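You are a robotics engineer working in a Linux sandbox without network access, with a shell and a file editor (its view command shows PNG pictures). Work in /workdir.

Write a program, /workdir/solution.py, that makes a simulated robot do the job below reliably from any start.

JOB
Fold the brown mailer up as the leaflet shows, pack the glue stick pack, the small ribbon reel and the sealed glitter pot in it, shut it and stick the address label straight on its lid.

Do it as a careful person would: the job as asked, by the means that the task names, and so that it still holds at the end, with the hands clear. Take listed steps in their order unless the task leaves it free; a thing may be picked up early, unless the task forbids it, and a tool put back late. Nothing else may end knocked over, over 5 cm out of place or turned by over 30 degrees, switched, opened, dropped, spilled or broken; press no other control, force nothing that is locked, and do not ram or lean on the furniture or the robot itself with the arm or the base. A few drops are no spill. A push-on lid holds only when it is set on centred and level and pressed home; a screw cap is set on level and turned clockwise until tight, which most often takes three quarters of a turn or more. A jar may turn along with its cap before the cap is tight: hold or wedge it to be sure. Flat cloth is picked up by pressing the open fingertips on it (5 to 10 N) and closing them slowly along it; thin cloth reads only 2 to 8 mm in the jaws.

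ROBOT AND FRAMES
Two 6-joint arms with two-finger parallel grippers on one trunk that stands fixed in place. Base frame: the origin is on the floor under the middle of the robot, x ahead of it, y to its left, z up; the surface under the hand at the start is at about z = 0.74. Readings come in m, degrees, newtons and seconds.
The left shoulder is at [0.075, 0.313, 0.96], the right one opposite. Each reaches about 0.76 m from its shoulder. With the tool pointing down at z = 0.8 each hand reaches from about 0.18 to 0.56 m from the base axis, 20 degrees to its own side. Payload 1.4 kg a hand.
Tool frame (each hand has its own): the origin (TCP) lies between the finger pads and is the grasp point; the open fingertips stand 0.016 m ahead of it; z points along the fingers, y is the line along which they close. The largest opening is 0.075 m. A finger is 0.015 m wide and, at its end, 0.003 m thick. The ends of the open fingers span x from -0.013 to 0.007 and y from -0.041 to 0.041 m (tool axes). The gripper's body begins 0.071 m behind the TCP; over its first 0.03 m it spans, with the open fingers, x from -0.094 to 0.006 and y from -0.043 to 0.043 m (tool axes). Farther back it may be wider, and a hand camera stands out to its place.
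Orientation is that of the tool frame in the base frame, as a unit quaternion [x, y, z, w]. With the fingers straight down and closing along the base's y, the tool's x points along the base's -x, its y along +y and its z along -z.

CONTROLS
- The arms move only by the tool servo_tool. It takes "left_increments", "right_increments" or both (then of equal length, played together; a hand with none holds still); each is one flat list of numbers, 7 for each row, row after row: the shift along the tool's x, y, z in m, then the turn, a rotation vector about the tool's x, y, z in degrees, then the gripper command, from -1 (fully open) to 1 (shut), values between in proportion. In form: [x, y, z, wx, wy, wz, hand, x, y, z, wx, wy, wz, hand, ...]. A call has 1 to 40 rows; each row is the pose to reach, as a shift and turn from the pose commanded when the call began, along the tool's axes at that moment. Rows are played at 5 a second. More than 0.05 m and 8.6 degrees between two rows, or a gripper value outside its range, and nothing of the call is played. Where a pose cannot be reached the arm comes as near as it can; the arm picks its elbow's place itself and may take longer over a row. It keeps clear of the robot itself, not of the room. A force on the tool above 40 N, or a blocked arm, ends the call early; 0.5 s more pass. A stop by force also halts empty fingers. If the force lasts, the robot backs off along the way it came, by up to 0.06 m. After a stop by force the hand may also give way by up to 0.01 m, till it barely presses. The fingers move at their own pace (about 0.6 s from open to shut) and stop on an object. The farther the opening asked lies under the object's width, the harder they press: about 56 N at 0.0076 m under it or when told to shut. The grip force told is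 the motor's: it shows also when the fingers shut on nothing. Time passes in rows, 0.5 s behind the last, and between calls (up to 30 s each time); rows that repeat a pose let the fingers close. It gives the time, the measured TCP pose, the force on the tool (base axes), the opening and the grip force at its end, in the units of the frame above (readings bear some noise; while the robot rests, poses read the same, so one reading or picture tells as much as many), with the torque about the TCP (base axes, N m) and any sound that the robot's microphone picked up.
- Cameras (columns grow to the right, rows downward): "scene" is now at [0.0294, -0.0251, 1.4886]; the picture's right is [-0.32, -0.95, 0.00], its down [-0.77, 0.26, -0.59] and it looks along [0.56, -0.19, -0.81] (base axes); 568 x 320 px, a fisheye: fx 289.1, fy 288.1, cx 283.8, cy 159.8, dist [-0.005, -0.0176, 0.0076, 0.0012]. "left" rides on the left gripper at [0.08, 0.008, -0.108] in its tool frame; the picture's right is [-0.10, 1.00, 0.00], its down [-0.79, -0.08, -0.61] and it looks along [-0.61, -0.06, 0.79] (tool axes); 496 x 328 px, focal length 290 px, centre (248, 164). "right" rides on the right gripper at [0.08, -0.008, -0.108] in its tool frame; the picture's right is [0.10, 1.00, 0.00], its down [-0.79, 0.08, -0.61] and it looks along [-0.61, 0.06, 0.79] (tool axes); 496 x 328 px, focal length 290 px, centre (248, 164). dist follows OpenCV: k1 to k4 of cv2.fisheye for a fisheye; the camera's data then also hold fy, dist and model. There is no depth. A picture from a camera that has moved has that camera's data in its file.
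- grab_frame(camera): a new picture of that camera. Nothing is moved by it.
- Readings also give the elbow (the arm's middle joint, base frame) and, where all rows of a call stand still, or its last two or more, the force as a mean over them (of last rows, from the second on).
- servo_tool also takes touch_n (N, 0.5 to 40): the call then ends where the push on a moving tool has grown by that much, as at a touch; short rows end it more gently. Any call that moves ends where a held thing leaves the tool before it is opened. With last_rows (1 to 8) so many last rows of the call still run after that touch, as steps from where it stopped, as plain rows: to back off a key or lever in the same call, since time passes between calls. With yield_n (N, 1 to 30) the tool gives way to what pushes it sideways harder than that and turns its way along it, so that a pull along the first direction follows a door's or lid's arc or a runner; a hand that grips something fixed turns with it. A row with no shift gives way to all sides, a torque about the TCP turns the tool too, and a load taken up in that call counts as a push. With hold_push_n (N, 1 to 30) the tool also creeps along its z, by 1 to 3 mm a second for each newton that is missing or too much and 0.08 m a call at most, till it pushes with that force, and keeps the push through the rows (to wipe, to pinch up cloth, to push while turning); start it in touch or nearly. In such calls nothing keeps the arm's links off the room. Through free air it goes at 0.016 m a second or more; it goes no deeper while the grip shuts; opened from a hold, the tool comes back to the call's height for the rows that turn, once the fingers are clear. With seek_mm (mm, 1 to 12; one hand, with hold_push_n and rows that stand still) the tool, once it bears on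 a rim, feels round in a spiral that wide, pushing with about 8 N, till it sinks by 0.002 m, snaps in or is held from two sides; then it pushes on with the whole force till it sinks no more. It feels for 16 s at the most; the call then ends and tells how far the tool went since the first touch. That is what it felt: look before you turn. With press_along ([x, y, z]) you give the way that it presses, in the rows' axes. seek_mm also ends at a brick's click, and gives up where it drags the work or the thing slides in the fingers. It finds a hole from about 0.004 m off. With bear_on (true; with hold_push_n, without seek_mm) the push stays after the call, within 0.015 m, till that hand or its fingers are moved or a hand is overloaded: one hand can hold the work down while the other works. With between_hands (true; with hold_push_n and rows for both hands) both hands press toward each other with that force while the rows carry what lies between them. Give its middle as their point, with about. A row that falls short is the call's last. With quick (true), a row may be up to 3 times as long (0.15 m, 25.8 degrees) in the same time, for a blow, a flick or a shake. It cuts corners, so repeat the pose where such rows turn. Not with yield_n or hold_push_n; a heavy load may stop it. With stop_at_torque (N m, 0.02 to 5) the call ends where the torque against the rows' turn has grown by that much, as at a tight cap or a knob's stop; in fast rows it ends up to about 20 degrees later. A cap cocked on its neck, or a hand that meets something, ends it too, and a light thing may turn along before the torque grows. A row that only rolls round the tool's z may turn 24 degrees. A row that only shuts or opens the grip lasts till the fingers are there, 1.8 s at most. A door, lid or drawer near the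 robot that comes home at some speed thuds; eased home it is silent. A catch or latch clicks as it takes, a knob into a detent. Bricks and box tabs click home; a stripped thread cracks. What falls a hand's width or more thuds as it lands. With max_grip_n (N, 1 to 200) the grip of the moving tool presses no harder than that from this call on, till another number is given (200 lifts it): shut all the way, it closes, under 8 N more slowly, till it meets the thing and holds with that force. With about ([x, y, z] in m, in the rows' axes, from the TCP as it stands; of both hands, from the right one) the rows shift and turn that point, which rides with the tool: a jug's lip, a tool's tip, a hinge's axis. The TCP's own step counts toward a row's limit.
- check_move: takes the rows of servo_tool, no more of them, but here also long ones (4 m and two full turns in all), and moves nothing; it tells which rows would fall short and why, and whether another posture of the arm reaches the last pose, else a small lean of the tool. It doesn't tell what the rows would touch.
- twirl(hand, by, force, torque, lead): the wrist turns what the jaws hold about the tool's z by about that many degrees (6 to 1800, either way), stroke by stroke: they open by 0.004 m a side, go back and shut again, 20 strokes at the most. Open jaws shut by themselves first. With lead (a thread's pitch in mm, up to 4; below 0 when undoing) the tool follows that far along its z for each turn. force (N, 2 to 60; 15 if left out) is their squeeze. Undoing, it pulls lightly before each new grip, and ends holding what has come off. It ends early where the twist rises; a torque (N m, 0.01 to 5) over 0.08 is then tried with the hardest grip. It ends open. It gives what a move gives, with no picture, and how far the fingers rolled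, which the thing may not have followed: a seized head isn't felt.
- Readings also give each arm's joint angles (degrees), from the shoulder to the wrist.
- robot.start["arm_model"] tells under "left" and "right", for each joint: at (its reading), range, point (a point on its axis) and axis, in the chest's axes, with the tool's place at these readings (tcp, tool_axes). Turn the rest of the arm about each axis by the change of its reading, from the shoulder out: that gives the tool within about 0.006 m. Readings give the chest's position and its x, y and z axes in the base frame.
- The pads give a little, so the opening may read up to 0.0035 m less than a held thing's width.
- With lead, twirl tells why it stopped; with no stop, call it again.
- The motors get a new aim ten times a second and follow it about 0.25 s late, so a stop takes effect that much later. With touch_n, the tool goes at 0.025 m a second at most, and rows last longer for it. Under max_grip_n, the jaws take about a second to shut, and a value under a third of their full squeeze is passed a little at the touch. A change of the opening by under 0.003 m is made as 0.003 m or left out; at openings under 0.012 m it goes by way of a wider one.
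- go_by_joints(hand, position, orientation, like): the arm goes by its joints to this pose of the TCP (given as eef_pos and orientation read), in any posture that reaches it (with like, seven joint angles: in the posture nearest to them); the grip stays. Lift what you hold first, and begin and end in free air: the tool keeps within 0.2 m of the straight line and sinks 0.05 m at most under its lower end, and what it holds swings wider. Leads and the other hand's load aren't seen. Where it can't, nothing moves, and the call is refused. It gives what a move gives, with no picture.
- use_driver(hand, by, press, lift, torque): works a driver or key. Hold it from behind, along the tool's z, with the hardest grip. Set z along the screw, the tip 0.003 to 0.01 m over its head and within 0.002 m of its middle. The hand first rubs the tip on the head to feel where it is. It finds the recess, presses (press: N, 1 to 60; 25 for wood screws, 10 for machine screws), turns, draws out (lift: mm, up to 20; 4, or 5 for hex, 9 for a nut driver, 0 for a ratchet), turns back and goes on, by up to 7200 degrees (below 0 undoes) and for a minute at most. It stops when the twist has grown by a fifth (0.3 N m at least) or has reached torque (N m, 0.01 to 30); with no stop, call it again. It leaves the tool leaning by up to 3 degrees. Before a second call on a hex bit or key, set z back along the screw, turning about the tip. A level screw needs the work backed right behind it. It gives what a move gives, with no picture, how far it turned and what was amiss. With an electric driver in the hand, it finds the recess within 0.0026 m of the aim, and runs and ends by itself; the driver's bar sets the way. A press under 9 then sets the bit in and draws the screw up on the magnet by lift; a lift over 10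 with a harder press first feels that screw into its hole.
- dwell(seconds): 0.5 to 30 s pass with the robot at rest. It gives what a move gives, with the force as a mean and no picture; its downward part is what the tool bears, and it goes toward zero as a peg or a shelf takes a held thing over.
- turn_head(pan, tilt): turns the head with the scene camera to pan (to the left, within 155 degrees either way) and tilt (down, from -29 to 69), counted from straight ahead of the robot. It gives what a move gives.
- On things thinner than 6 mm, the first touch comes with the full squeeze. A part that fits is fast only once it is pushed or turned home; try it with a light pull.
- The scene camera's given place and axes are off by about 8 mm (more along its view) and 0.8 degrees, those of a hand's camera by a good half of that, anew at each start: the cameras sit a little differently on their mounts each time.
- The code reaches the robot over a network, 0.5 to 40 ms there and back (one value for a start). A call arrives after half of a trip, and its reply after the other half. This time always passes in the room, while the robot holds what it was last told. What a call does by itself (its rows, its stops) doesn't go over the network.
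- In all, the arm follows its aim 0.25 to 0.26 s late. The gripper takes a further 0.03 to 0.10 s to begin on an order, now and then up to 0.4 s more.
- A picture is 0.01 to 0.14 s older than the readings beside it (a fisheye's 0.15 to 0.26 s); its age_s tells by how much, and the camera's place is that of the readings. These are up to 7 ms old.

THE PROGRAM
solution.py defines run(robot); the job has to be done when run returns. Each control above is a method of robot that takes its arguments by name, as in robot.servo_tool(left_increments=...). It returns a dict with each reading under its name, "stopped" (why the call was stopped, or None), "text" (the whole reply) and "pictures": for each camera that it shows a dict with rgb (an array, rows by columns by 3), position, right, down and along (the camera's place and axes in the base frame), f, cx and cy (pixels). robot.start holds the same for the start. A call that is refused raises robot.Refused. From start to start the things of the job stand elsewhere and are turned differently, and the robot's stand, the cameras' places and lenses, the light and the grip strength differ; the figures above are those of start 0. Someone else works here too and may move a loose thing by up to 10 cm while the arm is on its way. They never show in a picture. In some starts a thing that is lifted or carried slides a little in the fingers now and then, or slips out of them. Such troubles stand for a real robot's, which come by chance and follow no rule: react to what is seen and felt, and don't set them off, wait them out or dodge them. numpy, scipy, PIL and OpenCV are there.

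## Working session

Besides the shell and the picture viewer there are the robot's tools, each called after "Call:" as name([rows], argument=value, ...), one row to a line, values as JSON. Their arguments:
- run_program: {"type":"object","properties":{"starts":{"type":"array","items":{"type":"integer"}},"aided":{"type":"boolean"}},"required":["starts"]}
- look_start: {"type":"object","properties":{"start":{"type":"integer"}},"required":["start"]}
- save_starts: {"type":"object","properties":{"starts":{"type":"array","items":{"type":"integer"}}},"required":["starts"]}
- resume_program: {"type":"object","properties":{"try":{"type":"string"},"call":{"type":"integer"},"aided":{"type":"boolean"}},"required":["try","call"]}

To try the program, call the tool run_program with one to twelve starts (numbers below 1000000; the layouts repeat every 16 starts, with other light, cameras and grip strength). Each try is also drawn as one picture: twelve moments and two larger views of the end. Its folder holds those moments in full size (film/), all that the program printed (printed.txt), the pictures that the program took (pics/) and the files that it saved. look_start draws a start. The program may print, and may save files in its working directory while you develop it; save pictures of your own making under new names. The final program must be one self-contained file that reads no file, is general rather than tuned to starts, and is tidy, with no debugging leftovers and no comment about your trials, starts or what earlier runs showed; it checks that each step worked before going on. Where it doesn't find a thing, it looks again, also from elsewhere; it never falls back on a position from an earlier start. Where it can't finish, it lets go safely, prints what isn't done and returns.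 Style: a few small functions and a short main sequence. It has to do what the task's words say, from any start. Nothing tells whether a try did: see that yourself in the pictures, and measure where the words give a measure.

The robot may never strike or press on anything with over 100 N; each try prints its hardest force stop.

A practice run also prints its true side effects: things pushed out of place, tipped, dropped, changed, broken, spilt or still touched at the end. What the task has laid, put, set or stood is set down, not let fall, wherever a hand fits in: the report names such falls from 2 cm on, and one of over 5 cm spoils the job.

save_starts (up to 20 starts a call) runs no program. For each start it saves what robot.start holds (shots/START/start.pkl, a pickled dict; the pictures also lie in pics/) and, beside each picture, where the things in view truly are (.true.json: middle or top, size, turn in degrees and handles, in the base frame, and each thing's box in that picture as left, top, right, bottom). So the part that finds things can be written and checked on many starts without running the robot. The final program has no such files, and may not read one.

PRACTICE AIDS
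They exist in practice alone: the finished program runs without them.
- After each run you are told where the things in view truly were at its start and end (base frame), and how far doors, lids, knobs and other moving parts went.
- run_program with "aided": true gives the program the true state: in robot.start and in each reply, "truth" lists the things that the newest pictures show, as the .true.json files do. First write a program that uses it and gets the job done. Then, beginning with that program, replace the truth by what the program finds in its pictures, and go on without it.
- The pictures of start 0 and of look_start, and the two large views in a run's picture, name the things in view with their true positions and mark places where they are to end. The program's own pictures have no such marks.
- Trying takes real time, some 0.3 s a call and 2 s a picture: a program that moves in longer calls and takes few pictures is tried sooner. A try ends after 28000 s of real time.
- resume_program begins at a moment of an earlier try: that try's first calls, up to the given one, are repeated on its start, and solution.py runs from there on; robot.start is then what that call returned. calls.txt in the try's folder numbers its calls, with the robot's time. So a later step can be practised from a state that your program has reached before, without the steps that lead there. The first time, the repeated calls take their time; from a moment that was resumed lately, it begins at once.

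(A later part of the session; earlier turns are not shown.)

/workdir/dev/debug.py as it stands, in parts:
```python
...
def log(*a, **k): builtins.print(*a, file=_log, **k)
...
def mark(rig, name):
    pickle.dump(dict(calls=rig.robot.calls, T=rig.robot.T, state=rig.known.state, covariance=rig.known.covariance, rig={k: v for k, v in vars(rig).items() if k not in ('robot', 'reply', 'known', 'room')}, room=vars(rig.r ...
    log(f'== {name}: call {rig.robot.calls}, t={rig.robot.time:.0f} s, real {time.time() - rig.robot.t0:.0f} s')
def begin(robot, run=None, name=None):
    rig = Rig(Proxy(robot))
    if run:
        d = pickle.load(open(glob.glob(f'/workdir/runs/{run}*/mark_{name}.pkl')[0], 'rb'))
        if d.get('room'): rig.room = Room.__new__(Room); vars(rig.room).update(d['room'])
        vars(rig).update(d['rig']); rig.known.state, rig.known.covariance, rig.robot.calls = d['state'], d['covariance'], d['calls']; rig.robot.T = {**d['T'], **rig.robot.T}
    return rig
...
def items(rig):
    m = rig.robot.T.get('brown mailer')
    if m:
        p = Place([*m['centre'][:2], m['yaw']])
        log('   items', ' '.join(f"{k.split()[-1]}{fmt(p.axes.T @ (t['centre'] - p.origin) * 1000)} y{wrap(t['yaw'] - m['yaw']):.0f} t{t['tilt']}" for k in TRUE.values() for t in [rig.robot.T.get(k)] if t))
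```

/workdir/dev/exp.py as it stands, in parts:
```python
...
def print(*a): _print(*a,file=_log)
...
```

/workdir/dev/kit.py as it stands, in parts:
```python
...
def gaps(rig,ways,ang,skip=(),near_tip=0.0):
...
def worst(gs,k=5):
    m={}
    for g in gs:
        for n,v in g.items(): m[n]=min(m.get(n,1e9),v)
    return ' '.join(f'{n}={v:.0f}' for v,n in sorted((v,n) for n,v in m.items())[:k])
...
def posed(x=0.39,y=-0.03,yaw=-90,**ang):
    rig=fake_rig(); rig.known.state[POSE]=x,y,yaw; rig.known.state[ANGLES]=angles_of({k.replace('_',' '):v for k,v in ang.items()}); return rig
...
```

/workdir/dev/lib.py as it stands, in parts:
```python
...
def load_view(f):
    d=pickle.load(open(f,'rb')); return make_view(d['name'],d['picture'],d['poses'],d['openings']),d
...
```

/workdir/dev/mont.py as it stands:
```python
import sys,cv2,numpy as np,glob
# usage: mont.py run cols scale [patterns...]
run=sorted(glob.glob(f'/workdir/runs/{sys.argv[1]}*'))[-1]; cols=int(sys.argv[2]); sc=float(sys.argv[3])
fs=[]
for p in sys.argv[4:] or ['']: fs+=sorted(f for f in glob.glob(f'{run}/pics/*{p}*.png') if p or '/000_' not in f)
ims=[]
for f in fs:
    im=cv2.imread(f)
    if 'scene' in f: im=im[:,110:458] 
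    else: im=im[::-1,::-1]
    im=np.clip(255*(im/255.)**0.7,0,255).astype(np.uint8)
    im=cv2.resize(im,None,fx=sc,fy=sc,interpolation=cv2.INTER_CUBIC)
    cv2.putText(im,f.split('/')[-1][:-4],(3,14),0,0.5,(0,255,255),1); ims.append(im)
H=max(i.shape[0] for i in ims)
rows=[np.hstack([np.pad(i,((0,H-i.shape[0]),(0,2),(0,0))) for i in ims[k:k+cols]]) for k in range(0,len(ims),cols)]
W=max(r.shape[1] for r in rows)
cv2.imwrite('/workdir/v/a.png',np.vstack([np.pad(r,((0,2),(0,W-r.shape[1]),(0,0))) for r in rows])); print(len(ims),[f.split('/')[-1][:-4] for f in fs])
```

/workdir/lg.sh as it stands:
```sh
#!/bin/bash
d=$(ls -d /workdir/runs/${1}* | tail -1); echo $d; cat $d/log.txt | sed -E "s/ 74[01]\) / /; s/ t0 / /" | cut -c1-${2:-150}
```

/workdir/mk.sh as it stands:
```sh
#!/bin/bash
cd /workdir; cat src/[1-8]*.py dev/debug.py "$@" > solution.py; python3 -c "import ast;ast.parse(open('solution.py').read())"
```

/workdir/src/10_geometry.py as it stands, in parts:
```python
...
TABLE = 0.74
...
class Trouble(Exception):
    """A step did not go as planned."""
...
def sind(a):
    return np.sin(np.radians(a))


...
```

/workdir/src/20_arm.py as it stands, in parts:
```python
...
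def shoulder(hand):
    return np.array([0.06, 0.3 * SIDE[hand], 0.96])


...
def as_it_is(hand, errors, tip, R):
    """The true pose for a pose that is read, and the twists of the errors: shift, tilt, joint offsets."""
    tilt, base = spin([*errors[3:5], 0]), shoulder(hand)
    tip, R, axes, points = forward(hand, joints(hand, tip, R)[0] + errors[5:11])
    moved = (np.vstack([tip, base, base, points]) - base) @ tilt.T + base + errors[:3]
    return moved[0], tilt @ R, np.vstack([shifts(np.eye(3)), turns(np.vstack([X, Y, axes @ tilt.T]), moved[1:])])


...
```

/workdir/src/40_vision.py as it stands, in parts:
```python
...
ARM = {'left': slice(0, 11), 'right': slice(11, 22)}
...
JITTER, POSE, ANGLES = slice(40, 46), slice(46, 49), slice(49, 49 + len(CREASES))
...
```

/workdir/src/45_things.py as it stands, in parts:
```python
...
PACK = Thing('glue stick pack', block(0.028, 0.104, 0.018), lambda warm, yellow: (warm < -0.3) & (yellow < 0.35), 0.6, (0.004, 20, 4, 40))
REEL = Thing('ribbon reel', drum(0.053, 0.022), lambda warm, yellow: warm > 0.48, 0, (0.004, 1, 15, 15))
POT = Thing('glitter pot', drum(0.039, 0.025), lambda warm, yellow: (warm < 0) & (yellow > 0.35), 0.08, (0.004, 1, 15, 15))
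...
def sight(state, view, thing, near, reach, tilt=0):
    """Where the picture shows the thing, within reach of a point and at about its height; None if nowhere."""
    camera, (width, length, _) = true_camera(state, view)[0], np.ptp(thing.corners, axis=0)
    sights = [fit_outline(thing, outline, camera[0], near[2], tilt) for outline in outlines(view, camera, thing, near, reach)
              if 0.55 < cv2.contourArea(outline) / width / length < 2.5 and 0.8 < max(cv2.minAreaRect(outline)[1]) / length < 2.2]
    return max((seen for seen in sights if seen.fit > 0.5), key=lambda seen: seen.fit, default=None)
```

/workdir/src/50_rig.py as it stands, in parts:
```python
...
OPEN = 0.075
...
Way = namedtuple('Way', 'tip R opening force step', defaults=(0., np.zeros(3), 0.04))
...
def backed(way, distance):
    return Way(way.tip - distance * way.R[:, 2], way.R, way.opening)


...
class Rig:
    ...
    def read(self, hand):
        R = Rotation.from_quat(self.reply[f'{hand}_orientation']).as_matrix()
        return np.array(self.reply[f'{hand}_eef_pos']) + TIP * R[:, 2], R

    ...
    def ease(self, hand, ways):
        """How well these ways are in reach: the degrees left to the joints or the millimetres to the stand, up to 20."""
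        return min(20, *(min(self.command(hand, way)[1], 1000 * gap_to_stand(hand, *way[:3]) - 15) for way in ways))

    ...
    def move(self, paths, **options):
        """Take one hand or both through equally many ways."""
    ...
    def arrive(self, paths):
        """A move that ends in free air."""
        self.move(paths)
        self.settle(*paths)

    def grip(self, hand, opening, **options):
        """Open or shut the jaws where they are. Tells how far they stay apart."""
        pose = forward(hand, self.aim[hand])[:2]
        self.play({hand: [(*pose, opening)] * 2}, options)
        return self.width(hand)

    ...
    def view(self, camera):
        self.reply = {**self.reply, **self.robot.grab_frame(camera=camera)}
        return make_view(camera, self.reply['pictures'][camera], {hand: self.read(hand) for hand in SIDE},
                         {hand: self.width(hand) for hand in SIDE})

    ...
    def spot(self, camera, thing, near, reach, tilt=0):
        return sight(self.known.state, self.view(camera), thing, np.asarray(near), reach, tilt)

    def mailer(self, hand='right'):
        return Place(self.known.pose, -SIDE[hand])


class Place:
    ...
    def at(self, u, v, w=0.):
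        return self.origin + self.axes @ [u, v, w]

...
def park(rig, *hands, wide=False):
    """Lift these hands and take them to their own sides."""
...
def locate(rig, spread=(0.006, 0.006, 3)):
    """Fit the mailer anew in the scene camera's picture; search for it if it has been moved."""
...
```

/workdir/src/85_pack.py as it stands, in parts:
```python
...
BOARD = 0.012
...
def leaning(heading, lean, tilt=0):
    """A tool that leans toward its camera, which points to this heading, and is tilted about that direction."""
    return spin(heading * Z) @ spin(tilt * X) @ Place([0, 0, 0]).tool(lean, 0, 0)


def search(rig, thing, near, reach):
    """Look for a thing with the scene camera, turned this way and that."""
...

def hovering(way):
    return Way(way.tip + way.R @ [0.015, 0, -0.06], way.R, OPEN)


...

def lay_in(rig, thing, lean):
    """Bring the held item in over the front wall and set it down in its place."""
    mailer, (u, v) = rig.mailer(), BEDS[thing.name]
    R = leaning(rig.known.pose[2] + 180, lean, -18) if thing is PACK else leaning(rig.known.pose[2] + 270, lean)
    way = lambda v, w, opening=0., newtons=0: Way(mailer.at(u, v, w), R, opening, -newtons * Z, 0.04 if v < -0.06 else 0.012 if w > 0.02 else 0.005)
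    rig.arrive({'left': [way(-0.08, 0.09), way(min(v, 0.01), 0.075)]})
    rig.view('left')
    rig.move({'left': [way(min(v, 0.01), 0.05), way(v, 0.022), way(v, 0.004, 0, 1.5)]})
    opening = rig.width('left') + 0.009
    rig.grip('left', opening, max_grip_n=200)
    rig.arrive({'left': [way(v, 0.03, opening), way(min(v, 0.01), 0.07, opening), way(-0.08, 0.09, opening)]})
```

Call:
resume_program(try="088_start9", call=299, aided=true)

```text
start 9: the program ran to its end; ended at 662 s after 6 calls; force stops 0; side effects: none; picture: runs/089_start9/film.png
truly, at the start (base frame, m): brown mailer middle [0.428, 0.02, 0.741], turned -122.0 degrees; glue stick pack middle [0.567, 0.437, 0.757], turned -169.0 degrees; brown mailer inside top [0.431, 0.018, 0.743], turned -122.0 degrees; small ribbon reel middle [0.495, 0.286, 0.764], turned 36.0 degrees; sealed glitter pot middle [0.448, 0.405, 0.765], turned 146.0 degrees; address label middle [0.488, -0.289, 0.815], turned -122.0 degrees; label feeder middle [0.527, -0.314, 0.777], turned -122.0 degrees; brown mailer right inner wall middle [0.336, -0.128, 0.741], turned to -0.0 degrees (shut 90.0, open 0.0); brown mailer right wall top middle [0.351, -0.103, 0.741], turned to -0.0 degrees (shut 90.0, open 0.0); order parts board middle [0.49, 0.346, 0.746], turned -90.0 degrees; brown mailer right back ear middle [0.436, -0.112, 0.741], turned to 0.0 degrees (shut 90.0, open 0.0); brown mailer right outer wall middle [0.367, -0.078, 0.741], turned to -0.0 degrees (shut 90.0, open 0.0); brown mailer right lid wing middle [0.509, -0.144, 0.741], turned to 0.0 degrees (shut 90.0, open 0.0); brown mailer right front ear middle [0.306, -0.031, 0.741], turned to -0.0 degrees (shut 90.0, open 0.0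)
truly, at the end (base frame, m): brown mailer middle [0.396, -0.019, 0.741], turned -91.0 degrees; glue stick pack middle [0.424, -0.019, 0.752], turned 88.0 degrees; brown mailer inside top [0.4, -0.019, 0.743], turned -91.0 degrees; small ribbon reel middle [0.535, 0.372, 0.764], turned 43.0 degrees; sealed glitter pot middle [0.448, 0.405, 0.765], turned 146.0 degrees; address label middle [0.474, -0.299, 0.815], turned -114.0 degrees; order parts board middle [0.49, 0.346, 0.746], turned -90.0 degrees; brown mailer left lid wing middle [0.448, 0.057, 0.849], turned to 91.1 degrees (shut 90.0, open 0.0); brown mailer left wall top middle [0.397, 0.066, 0.795], turned to 88.0 degrees (shut 90.0, open 0.0); brown mailer left inner wall middle [0.397, 0.062, 0.769], turned to 91.2 degrees (shut 90.0, open 0.0); brown mailer right wall top middle [0.394, -0.104, 0.795], turned to 85.9 degrees (shut 90.0, open 0.0); brown mailer right lid wing middle [0.445, -0.096, 0.849], turned to 91.0 degrees (shut 90.0, open 0.0); brown mailer right outer wall middle [0.394, -0.107, 0.768], turned to 89.5 degrees (shut 90.0, open 0.0); brown mailer right inner wall middle [0.394, -0.1, 0.769], turned to 93.3 degrees (shut 90.0, open 0.0); label feeder middle [0.516, -0.317, 0.777], turned -114.0 degrees; brown mailer lid middle [0.464, -0.02, 0.842], turned to -18.3 degrees (shut 90.0, open 0.0)
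truly, parts that move: brown mailer right inner wall turns from 90 (shut) to 0 (open) degrees: -0 at the start, -0 to 93.3 on the way, 93.3 at the end; brown mailer right wall top turns from 90 (shut) to 0 (open) degrees: -0 at the start, -0 to 85.9 on the way, 85.9 at the end; brown mailer right back ear turns from 90 (shut) to 0 (open) degrees: 0 at the start, 0 to 0 on the way, 0 at the end; brown mailer right outer wall turns from 90 (shut) to 0 (open) degrees: -0 at the start, -0 to 89.5 on the way, 89.5 at the end; brown mailer right lid wing turns from 90 (shut) to 0 (open) degrees: 0 at the start, 0 to 91.1 on the way, 91 at the end; brown mailer right front ear turns from 90 (shut) to 0 (open) degrees: -0 at the start, -0 to -0 on the way, -0 at the end; brown mailer left wall top turns from 90 (shut) to 0 (open) degrees: 87.9 at the start, 87.9 to 88 on the way, 88 at the end; brown mailer left lid wing turns from 90 (shut) to 0 (open) degrees: 91.2 at the start, 91.1 to 91.2 on the way, 91.1 at the end
```

```bash
cd /workdir && ./lg.sh 0 150; python3 dev/mont.py 089 4 0.9 left scene
```

```text
/workdir/runs/089_start9
300 arrive: l(-537 -190 213) e(0 4 3) F(-1 1 0) w39 | (396 -19 -91 back=89 flap=54 front=90 LbackE=89 LfrontE=89 Linner=91 Louter=90 Ltop=88 Lwing=91 
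301   spot scene ribbon reel: (508 285 763) y-90.0 f0.87 | (495 286 764) y36 t0
302 arrive: l(-307 62 62) e(0 -1 -3) F(-1 -3 -0) w74 | (396 -19 -91 
303   spot left ribbon reel: (526 336 764) y-70.0 f0.82 | (521 341 764) y42 t0
304 arrive: l(-354 82 65) e(1 1 -0) F(1 1 1) w74 | (396 -19 -91 
305   spot left ribbon reel: None | (535 372 764) y43 t0
Traceback (most recent call last):
  File "solution.py", line 1511, in run
    try: test(robot)
         ~~~~^^^^^^^
  File "solution.py", line 1531, in test
    lean = pick(rig, thing); log('lean', lean)
  File "solution.py", line 1412, in pick
    raise Trouble(f'the {thing.name} is no longer there')
<run_path>.Trouble: the ribbon reel is no longer there

4 ['371_left', '373_left', '367_scene', '369_scene']
```

View /workdir/v/a.png

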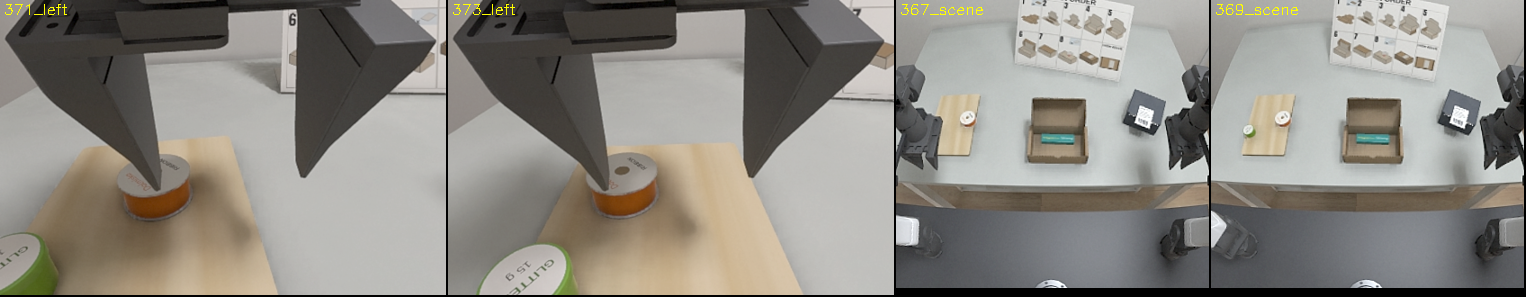

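```bash
cd /workdir && python3 - <<'E'
p='src/85_pack.py'; s=open(p).read()
a=s.index('def hovering'); b=s.index('def lay_in')
s=s[:a]+'''def hovering(thing, way):
    """The way from which the hand's camera sees a thing, clear of the fingers, that is to be taken in this way."""
    return Way(way.tip + way.R @ [0.8 * thing.corners.max() - 0.03, 0, -0.09], way.R, OPEN)


def grasp_of(rig, thing, seen):
    """The way to take an item, and the lean of the tool in it."""
    on_board = seen.centre[2] > TABLE + thing.corners[:, 2].max() + 0.004
    home = np.degrees(np.arctan2(*(shoulder('left') - seen.centre)[1::-1]))
    if thing is PACK:
        tools = [(seen.yaw + turn, lean, tilt, abs(lean - 15) / 3 + abs(tilt) / 2) for turn in (-90, 90) for lean in (0, 15, 30) for tilt in (-15, 0, 15)]
    else:
        tools = [(home + turn, lean, 0, abs(lean - 22) / 2 + abs(turn) / 15) for turn in range(-100, 101, 20) for lean in (12, 22, 32)]
    choices = []
    for heading, lean, tilt, cost in tools:
        R = leaning(heading, lean, tilt)
        tip = np.r_[seen.centre[:2] + 0.005 * R[:2, 2], TABLE + 0.004 + BOARD * on_board]
        way = Way(tip, R, min(OPEN, np.ptp(thing.corners[:, 0]) + 0.03), step=0.012)
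        choices.append((rig.ease('left', [way, hovering(thing, way)]) - cost, way, lean))
    return max(choices, key=lambda choice: choice[0])[1:]


def watch(rig, hand, thing, seen, viewpoint):
    """Look at a thing with a hand's camera till two pictures show it in the same place."""
    height = seen.centre[2]
    for _ in range(5):
        rig.arrive({hand: [viewpoint(seen)]})
        before, seen = seen, rig.spot(hand, thing, [*seen.centre[:2], height], 0.17)
        if not seen:
            raise Trouble(f'the {thing.name} is no longer there')
        if np.linalg.norm((seen.centre - before.centre)[:2]) < 0.004 and (thing is not PACK or abs(sind(seen.yaw - before.yaw)) < 0.1):
            break
    return seen


def pick(rig, thing):
    """Take an item with the left hand. Tells the tool's lean."""
    park(rig, 'left', wide=True)
    seen = search(rig, thing, [0.45, 0.25, TABLE + 0.022], 0.36)
    way, lean = grasp_of(rig, thing, watch(rig, 'left', thing, seen, lambda seen: hovering(thing, grasp_of(rig, thing, seen)[0])))
    rig.move({'left': [backed(way, 0.04)._replace(step=0.03), way]})
    if not 0.015 < rig.grip('left', 0, max_grip_n=20) < 0.065:
        rig.grip('left', OPEN)
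        raise Trouble(f'the {thing.name} was missed')
    rig.arrive({'left': [Way(way.tip + 0.02 * Z, way.R, step=0.015), Way(way.tip + 0.075 * Z, way.R)]})
    return lean


'''+s[b:]
open(p,'w').write(s)
E
cat > dev/r27.py <<'E'
def test(robot):
    rig = begin(robot, '088', 'pack')
    for thing in REEL, POT:
        for _ in range(3):
            try: lean = pick(rig, thing); break
            except Trouble as t: log(t)
        log('lean', lean)
        lay_in(rig, thing, lean); rig.view('left'); park(rig, 'left'); locate(rig); items(rig)
        mark(rig, thing.name.split()[-1])
E
./mk.sh dev/r27.py
```

```text
(no output)
```

Call:
resume_program(try="088_start9", call=299, aided=true)

```text
start 9: the program ran to its end; ended at 720 s after 41 calls; force stops 0; side effects: none; picture: runs/090_start9/film.png
truly, at the start (base frame, m): brown mailer middle [0.428, 0.02, 0.741], turned -122.0 degrees; glue stick pack middle [0.567, 0.437, 0.757], turned -169.0 degrees; brown mailer inside top [0.431, 0.018, 0.743], turned -122.0 degrees; small ribbon reel middle [0.495, 0.286, 0.764], turned 36.0 degrees; sealed glitter pot middle [0.448, 0.405, 0.765], turned 146.0 degrees; address label middle [0.488, -0.289, 0.815], turned -122.0 degrees; label feeder middle [0.527, -0.314, 0.777], turned -122.0 degrees; brown mailer right inner wall middle [0.336, -0.128, 0.741], turned to -0.0 degrees (shut 90.0, open 0.0); brown mailer right wall top middle [0.351, -0.103, 0.741], turned to -0.0 degrees (shut 90.0, open 0.0); order parts board middle [0.49, 0.346, 0.746], turned -90.0 degrees; brown mailer right back ear middle [0.436, -0.112, 0.741], turned to 0.0 degrees (shut 90.0, open 0.0); brown mailer right outer wall middle [0.367, -0.078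, 0.741], turned to -0.0 degrees (shut 90.0, open 0.0); brown mailer right lid wing middle [0.509, -0.144, 0.741], turned to 0.0 degrees (shut 90.0, open 0.0); brown mailer right front ear middle [0.306, -0.031, 0.741], turned to -0.0 degrees (shut 90.0, open 0.0)
truly, at the end (base frame, m): brown mailer middle [0.393, -0.016, 0.741], turned -89.0 degrees; glue stick pack middle [0.422, -0.015, 0.752], turned 90.0 degrees; brown mailer inside top [0.397, -0.016, 0.743], turned -89.0 degrees; small ribbon reel middle [0.371, 0.012, 0.769], turned 35.0 degrees; sealed glitter pot middle [0.368, -0.05, 0.756], turned 132.0 degrees; address label middle [0.474, -0.299, 0.815], turned -114.0 degrees; brown mailer right wall top middle [0.394, -0.101, 0.795], turned to 85.9 degrees (shut 90.0, open 0.0); brown mailer right lid wing middle [0.445, -0.098, 0.848], turned to 71.4 degrees (shut 90.0, open 0.0); brown mailer right outer wall middle [0.394, -0.104, 0.768], turned to 89.5 degrees (shut 90.0, open 0.0); brown mailer right inner wall middle [0.394, -0.097, 0.769], turned to 93.3 degrees (shut 90.0, open 0.0); brown mailer left wall top middle [0.392, 0.069, 0.795], turned to 88.0 degrees (shut 90.0, open 0.0); label feeder middle [0.516, -0.317, 0.777], turned -114.0 degrees; order parts board middle [0.49, 0.346, 0.746], turned -90.0 degrees; brown mailer left lid wing middle [0.442, 0.065, 0.848], turned to 80.3 degrees (shut 90.0, open 0.0); brown mailer left outer wall middle [0.392, 0.073, 0.768], turned to 89.5 degrees (shut 90.0, open 0.0); brown mailer left inner wall middle [0.392, 0.066, 0.769], turned to 91.2 degrees (shut 90.0, open 0.0)
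truly, parts that move: brown mailer right inner wall turns from 90 (shut) to 0 (open) degrees: -0 at the start, -0 to 93.3 on the way, 93.3 at the end; brown mailer right wall top turns from 90 (shut) to 0 (open) degrees: -0 at the start, -0 to 85.9 on the way, 85.9 at the end; brown mailer right back ear turns from 90 (shut) to 0 (open) degrees: 0 at the start, 0 to 0 on the way, 0 at the end; brown mailer right outer wall turns from 90 (shut) to 0 (open) degrees: -0 at the start, -0 to 89.5 on the way, 89.5 at the end; brown mailer right lid wing turns from 90 (shut) to 0 (open) degrees: 0 at the start, 0 to 91 on the way, 71.4 at the end; brown mailer right front ear turns from 90 (shut) to 0 (open) degrees: -0 at the start, -0 to -0 on the way, -0 at the end; brown mailer left wall top turns from 90 (shut) to 0 (open) degrees: 88 at the start, 88 to 88 on the way, 88 at the end; brown mailer left outer wall turns from 90 (shut) to 0 (open) degrees: 89.5 at the start, 89.5 to 89.5 on the way, 89.5 at the end
```

```bash
cd /workdir && ./lg.sh 0 130; python3 dev/mont.py 090 5 0.7 left scene
```

```text
/workdir/runs/090_start9
300 arrive: l(-537 -190 213) e(0 4 3) F(-1 1 0) w39 | (396 -19 -91 back=89 flap=54 front=90 LbackE=89 LfrontE=89 Linner=91 Louter=
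301   spot scene ribbon reel: (507 285 763) y-64.5 f0.86 | (495 286 764) y36 t0
302 arrive: l(-307 69 99) e(-0 -4 -4) F(-1 -3 -1) w74 | (396 -19 -91 
303   spot left ribbon reel: (503 286 766) y-90.0 f0.92 | (495 286 764) y36 t0
304 arrive: l(-307 73 103) e(1 3 0) F(1 3 -0) w74 | (396 -19 -91 
305   spot left ribbon reel: (505 286 764) y-90.1 f0.95 | (495 286 764) y36 t0
306 pick: l(-308 98 19) e(0 1 3) F(-0 -1 0) w74 | (396 -19 -91 
307 grip l(-308 100 20) F(0 0 -1) w0.0/0N | (396 -19 -91 
308 grip l(-308 99 19) F(-0 1 -0) w74.8/0N | (396 -19 -91 
the ribbon reel was missed
309 arrive: l(-534 -196 212) e(3 -2 2) F(3 -2 -1) w75 | (396 -19 -91 
310   spot scene ribbon reel: (550 373 760) y-45.0 f0.77 | (535 372 764) y43 t0
311 arrive: l(-390 115 105) e(2 0 2) F(-0 1 -0) w75 | (396 -19 -91 
312   spot left ribbon reel: (548 374 763) y-90.0 f0.94 | (535 372 764) y43 t0
313 pick: l(-398 140 15) e(-1 2 -1) F(1 -5 0) w75 | (396 -19 -91 
314 grip l(-399 141 15) F(1 -3 0) w52.7/18N | (396 -19 -91 
315 arrive: l(-400 138 89) e(-3 -0 -2) F(0 1 -1) w53/18N | (396 -19 -91 
lean 22
316 arrive: l(-27 -17 72) e(-1 -1 -3) F(-1 -1 -0) w53/18N | (396 -19 -91 
318 lay_in: l(-27 -14 18) e(-1 2 14) F(-2 -3 9) w53/18N | (392 -18 -90 Lwing=87
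319 grip l(-28 -16 4) F(-0 0 3) w61.5/0N | (393 -15 -90 Lwing=82
320 arrive: l(-25 -79 90) e(1 1 0) F(3 2 -1) w62 | (393 -15 -90 Lwing=80
322 arrive: l(-318 -160 190) e(-1 0 0) F(0 2 -0) w62 | (393 -15 -90 
323   look scene ok n342 0.75  (402 -17 -90) front=88~1 back=90~1 lid=-24~1 flap=57~6 LfrontE=89~2 LbackE=89~2 Louter=90~1 Ltop=88
   items pack(0 29 12) y-180 reel(-26 -22 30) y126 t41 pot(-420 55 25) y-124 t0 label(284 81 75) y-24 t0
== reel: call 323, t=0 s, real 88 s
324 arrive: l(-533 -184 209) e(4 -1 -1) F(2 -1 0) w62 | (393 -15 -90 
325   spot scene glitter pot: (457 402 762) y-48.9 f0.94 | (448 405 765) y146 t0
326 arrive: l(-417 35 105) e(-3 -2 0) F(1 -3 -0) w75 | (393 -15 -90 
327   spot left glitter pot: (458 407 761) y-90.0 f0.99 | (448 405 765) y146 t0
328 arrive: l(-420 41 107) e(-1 3 2) F(1 -2 -0) w75 | (393 -15 -90 
329   spot left glitter pot: (458 408 761) y-90.0 f0.98 | (448 405 765) y146 t0
330 pick: l(-424 58 15) e(1 0 -1) F(0 -1 -0) w69 | (393 -15 -90 
331 grip l(-423 60 14) F(1 -1 -1) w39.1/19N | (393 -15 -90 
332 arrive: l(-423 58 89) e(2 1 -2) F(1 -3 -1) w39/19N | (393 -15 -90 
lean 22
333 arrive: l(29 -20 72) e(-5 -2 -3) F(0 -1 1) w39/19N | (393 -15 -90 
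335 lay_in: l(35 -19 6) e(1 -1 2) F(0 -1 2) w39/19N | (393 -16 -89 lid=-17 Rwing=72
336 grip l(35 -19 5) F(-0 -1 2) w47.9/0N | (393 -16 -89 
337 arrive: l(39 -79 88) e(5 1 -2) F(5 2 -1) w48 | (393 -16 -89 
339 arrive: l(-319 -154 192) e(-2 -2 2) F(0 2 0) w48 | (393 -16 -89 
340   look scene ok n298 0.67  (402 -17 -89) front=88~1 back=90~1 lid=-23~1 flap=57~6 LfrontE=89~2 LbackE=89~2 Louter=90~1 Ltop=88
   items pack(-0 29 12) y179 reel(-28 -22 29) y124 t40 pot(34 -26 16) y-139 t0 label(284 76 75) y-25 t0
== pot: call 340, t=0 s, real 151 s
15 ['372_left', '374_left', '381_left', '386_left', '390_left', '396_left', '398_left', '403_left', '407_left', '368_scene', '370_scene', '379_scene', '392_scene', '394_scene', '409_scene']
```

View /workdir/v/a.png

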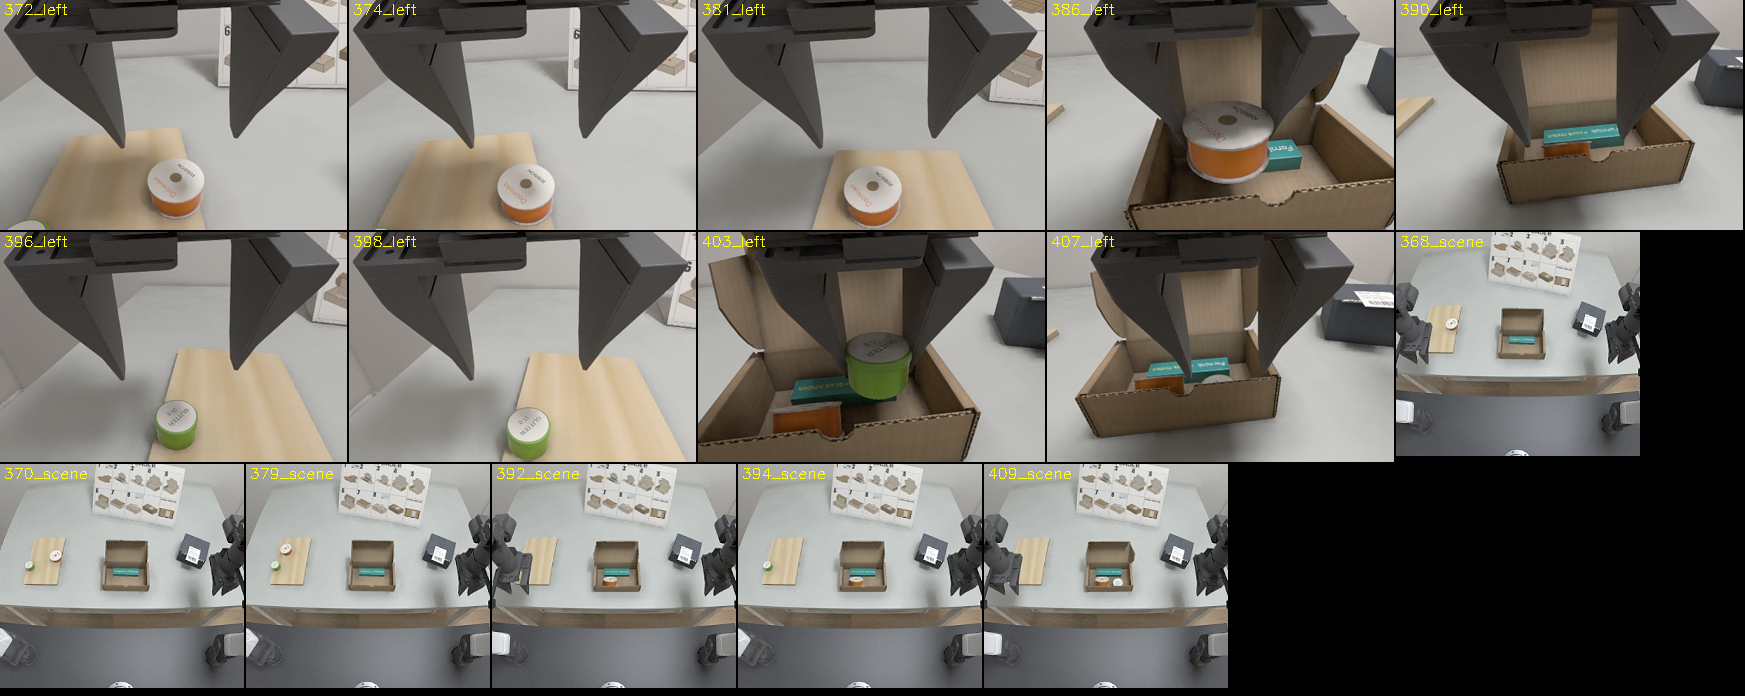

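```bash
cd /workdir && cat > dev/k24.py <<'E'
exec(open('/workdir/dev/kit.py').read())
for lid in -20,-32:
  BOX={'front':89,'back':90,'front ear':89,'back ear':89,'outer':90,'top':90,'inner':90,'wing':91,'lid':lid,'flap':56}
  rig=posed(0.39,-0.03,-90,**BOX); m=rig.mailer()
  for name,D,u,v in ('reel',0.054,-0.024,-0.012),('pot',0.04,0.034,-0.015):
    for lean in 12,17,22:
      for turn in 0,10,20:
        R=leaning(-90+270+turn*np.sign(u),lean); gs=[]
        for uu,vv,w,op in (u/2,-0.004,0.07,D),(u/2,-0.004,0.032,D),(u,v-0.006,0.027,D),(u,v-0.006,0.005,D),(u,v,0.005,D+0.007),(u,v-0.003,0.03,D+0.007),(u/2,v,0.07,D+0.007):
            gs.append(gaps(rig,{'left':Way(m.at(uu,vv+0.002,w),R,op)},BOX))
        print(lid,name,lean,turn,worst(gs,4))
E
python3 dev/k24.py; python3 - <<'E'
exec(open('/workdir/dev/lib.py').read())
for f,th,n in ('090_start9/view0317',REEL,'small ribbon reel'),('090_start9/view0334',POT,'sealed glitter pot'),('088_start9/view0293',PACK,'glue stick pack'):
    v,d=load_view(f'/workdir/runs/{f}.pkl'); st=d['state']; tip,R,_=as_it_is('left',st[ARM['left']],*v.poses['left']); s=sight(st,v,th,tip+0.008*Z,0.09)
    off=np.r_[st[POSE][:2]-d['truth']['brown mailer']['centre'][:2],0]
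    print(n,s and ((s.centre-tip)*1000,s.fit),(d['truth'][n]['centre']+off-tip)*1000,d['truth'][n]['tilt'])
E
```

```text
-20 reel 12 0 l:flap=-17 l:Lwing=-1 l:Linner=4 l:Ltop=5
-20 reel 12 10 l:flap=-20 l:Lwing=-1 l:Linner=2 l:lid=3
-20 reel 12 20 l:flap=-22 l:lid=-1 l:Lwing=2 l:Linner=2
-20 reel 17 0 l:flap=-7 l:Lwing=-0 l:Linner=4 l:Ltop=5
-20 reel 17 10 l:flap=-10 l:Lwing=-0 l:Linner=1 l:Ltop=3
-20 reel 17 20 l:flap=-12 l:front=-0 l:Linner=0 l:Ltop=1
-20 reel 22 0 l:Lwing=1 l:Linner=3 l:Ltop=4 l:flap=4
-20 reel 22 10 l:Linner=-0 l:Ltop=0 l:flap=1 l:front=1
-20 reel 22 20 l:flap=-2 l:Linner=-1 l:front=-1 l:Ltop=-0
-20 pot 12 0 l:flap=-17 l:Rwing=-6 l:Rinner=2 l:Rtop=2
-20 pot 12 10 l:flap=-20 l:Rwing=-1 l:Rinner=0 l:Rtop=1
-20 pot 12 20 l:flap=-22 l:Rinner=-0 l:Rwing=1 l:Rtop=1
-20 pot 17 0 l:flap=-7 l:Rwing=-6 l:Rinner=1 l:Rtop=2
-20 pot 17 10 l:flap=-10 l:Rtop=-1 l:Rwing=-1 l:Rinner=-1
-20 pot 17 20 l:flap=-12 l:Rinner=-1 l:Rtop=-1 l:Rwing=1
-20 pot 22 0 l:Rwing=-3 l:Rinner=-0 l:Rtop=1 l:flap=4
-20 pot 22 10 l:Rinner=-1 l:Rtop=-1 l:Rwing=1 l:flap=1
-20 pot 22 20 l:flap=-2 l:front=-1 l:Rinner=-1 l:Rtop=-1
-32 reel 12 0 l:Lwing=-0 l:Linner=4 l:Ltop=5 l:flap=5
-32 reel 12 10 l:Lwing=1 l:Linner=2 l:Ltop=3 l:flap=7
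-32 reel 12 20 l:Linner=2 l:Ltop=3 l:front=4 l:flap=5
-32 reel 17 0 l:Lwing=2 l:Linner=4 l:Ltop=5 l:LfrontE=8
-32 reel 17 10 l:Linner=1 l:Ltop=3 l:Lwing=4 l:front=6
-32 reel 17 20 l:front=-0 l:Linner=0 l:Ltop=1 l:Lwing=5
-32 reel 22 0 l:Linner=3 l:Ltop=4 l:Lwing=5 l:LfrontE=7
-32 reel 22 10 l:Linner=-0 l:Ltop=0 l:front=1 l:LfrontE=5
-32 reel 22 20 l:Linner=-1 l:front=-1 l:Ltop=-0 l:Louter=4
-32 pot 12 0 l:Rwing=-6 l:Rinner=2 l:Rtop=2 l:RfrontE=6
-32 pot 12 10 l:Rinner=0 l:Rtop=1 l:Rwing=1 l:Router=6
-32 pot 12 20 l:Rinner=-0 l:Rtop=1 l:Rwing=4 l:flap=5
-32 pot 17 0 l:Rwing=-3 l:Rinner=1 l:Rtop=2 l:RfrontE=5
-32 pot 17 10 l:Rtop=-1 l:Rinner=-1 l:Rwing=3 l:Router=5
-32 pot 17 20 l:Rinner=-1 l:Rtop=-1 l:front=2 l:Router=3
-32 pot 22 0 l:Rinner=-0 l:Rtop=1 l:Rwing=3 l:RfrontE=4
-32 pot 22 10 l:Rinner=-1 l:Rtop=-1 l:RfrontE=2 l:front=2
-32 pot 22 20 l:front=-1 l:Rinner=-1 l:Rtop=-1 l:Router=1
small ribbon reel (array([ 3.55, 71.72,  9.93]), np.float64(0.6227524710242924)) [-10.74   0.1    9.55] 1
sealed glitter pot (array([-6.85, -1.09,  0.81]), np.float64(0.8032817958889805)) [-6.6  -1.11 10.19] 2
glue stick pack None [-0.37 -0.36  0.81] 6
```

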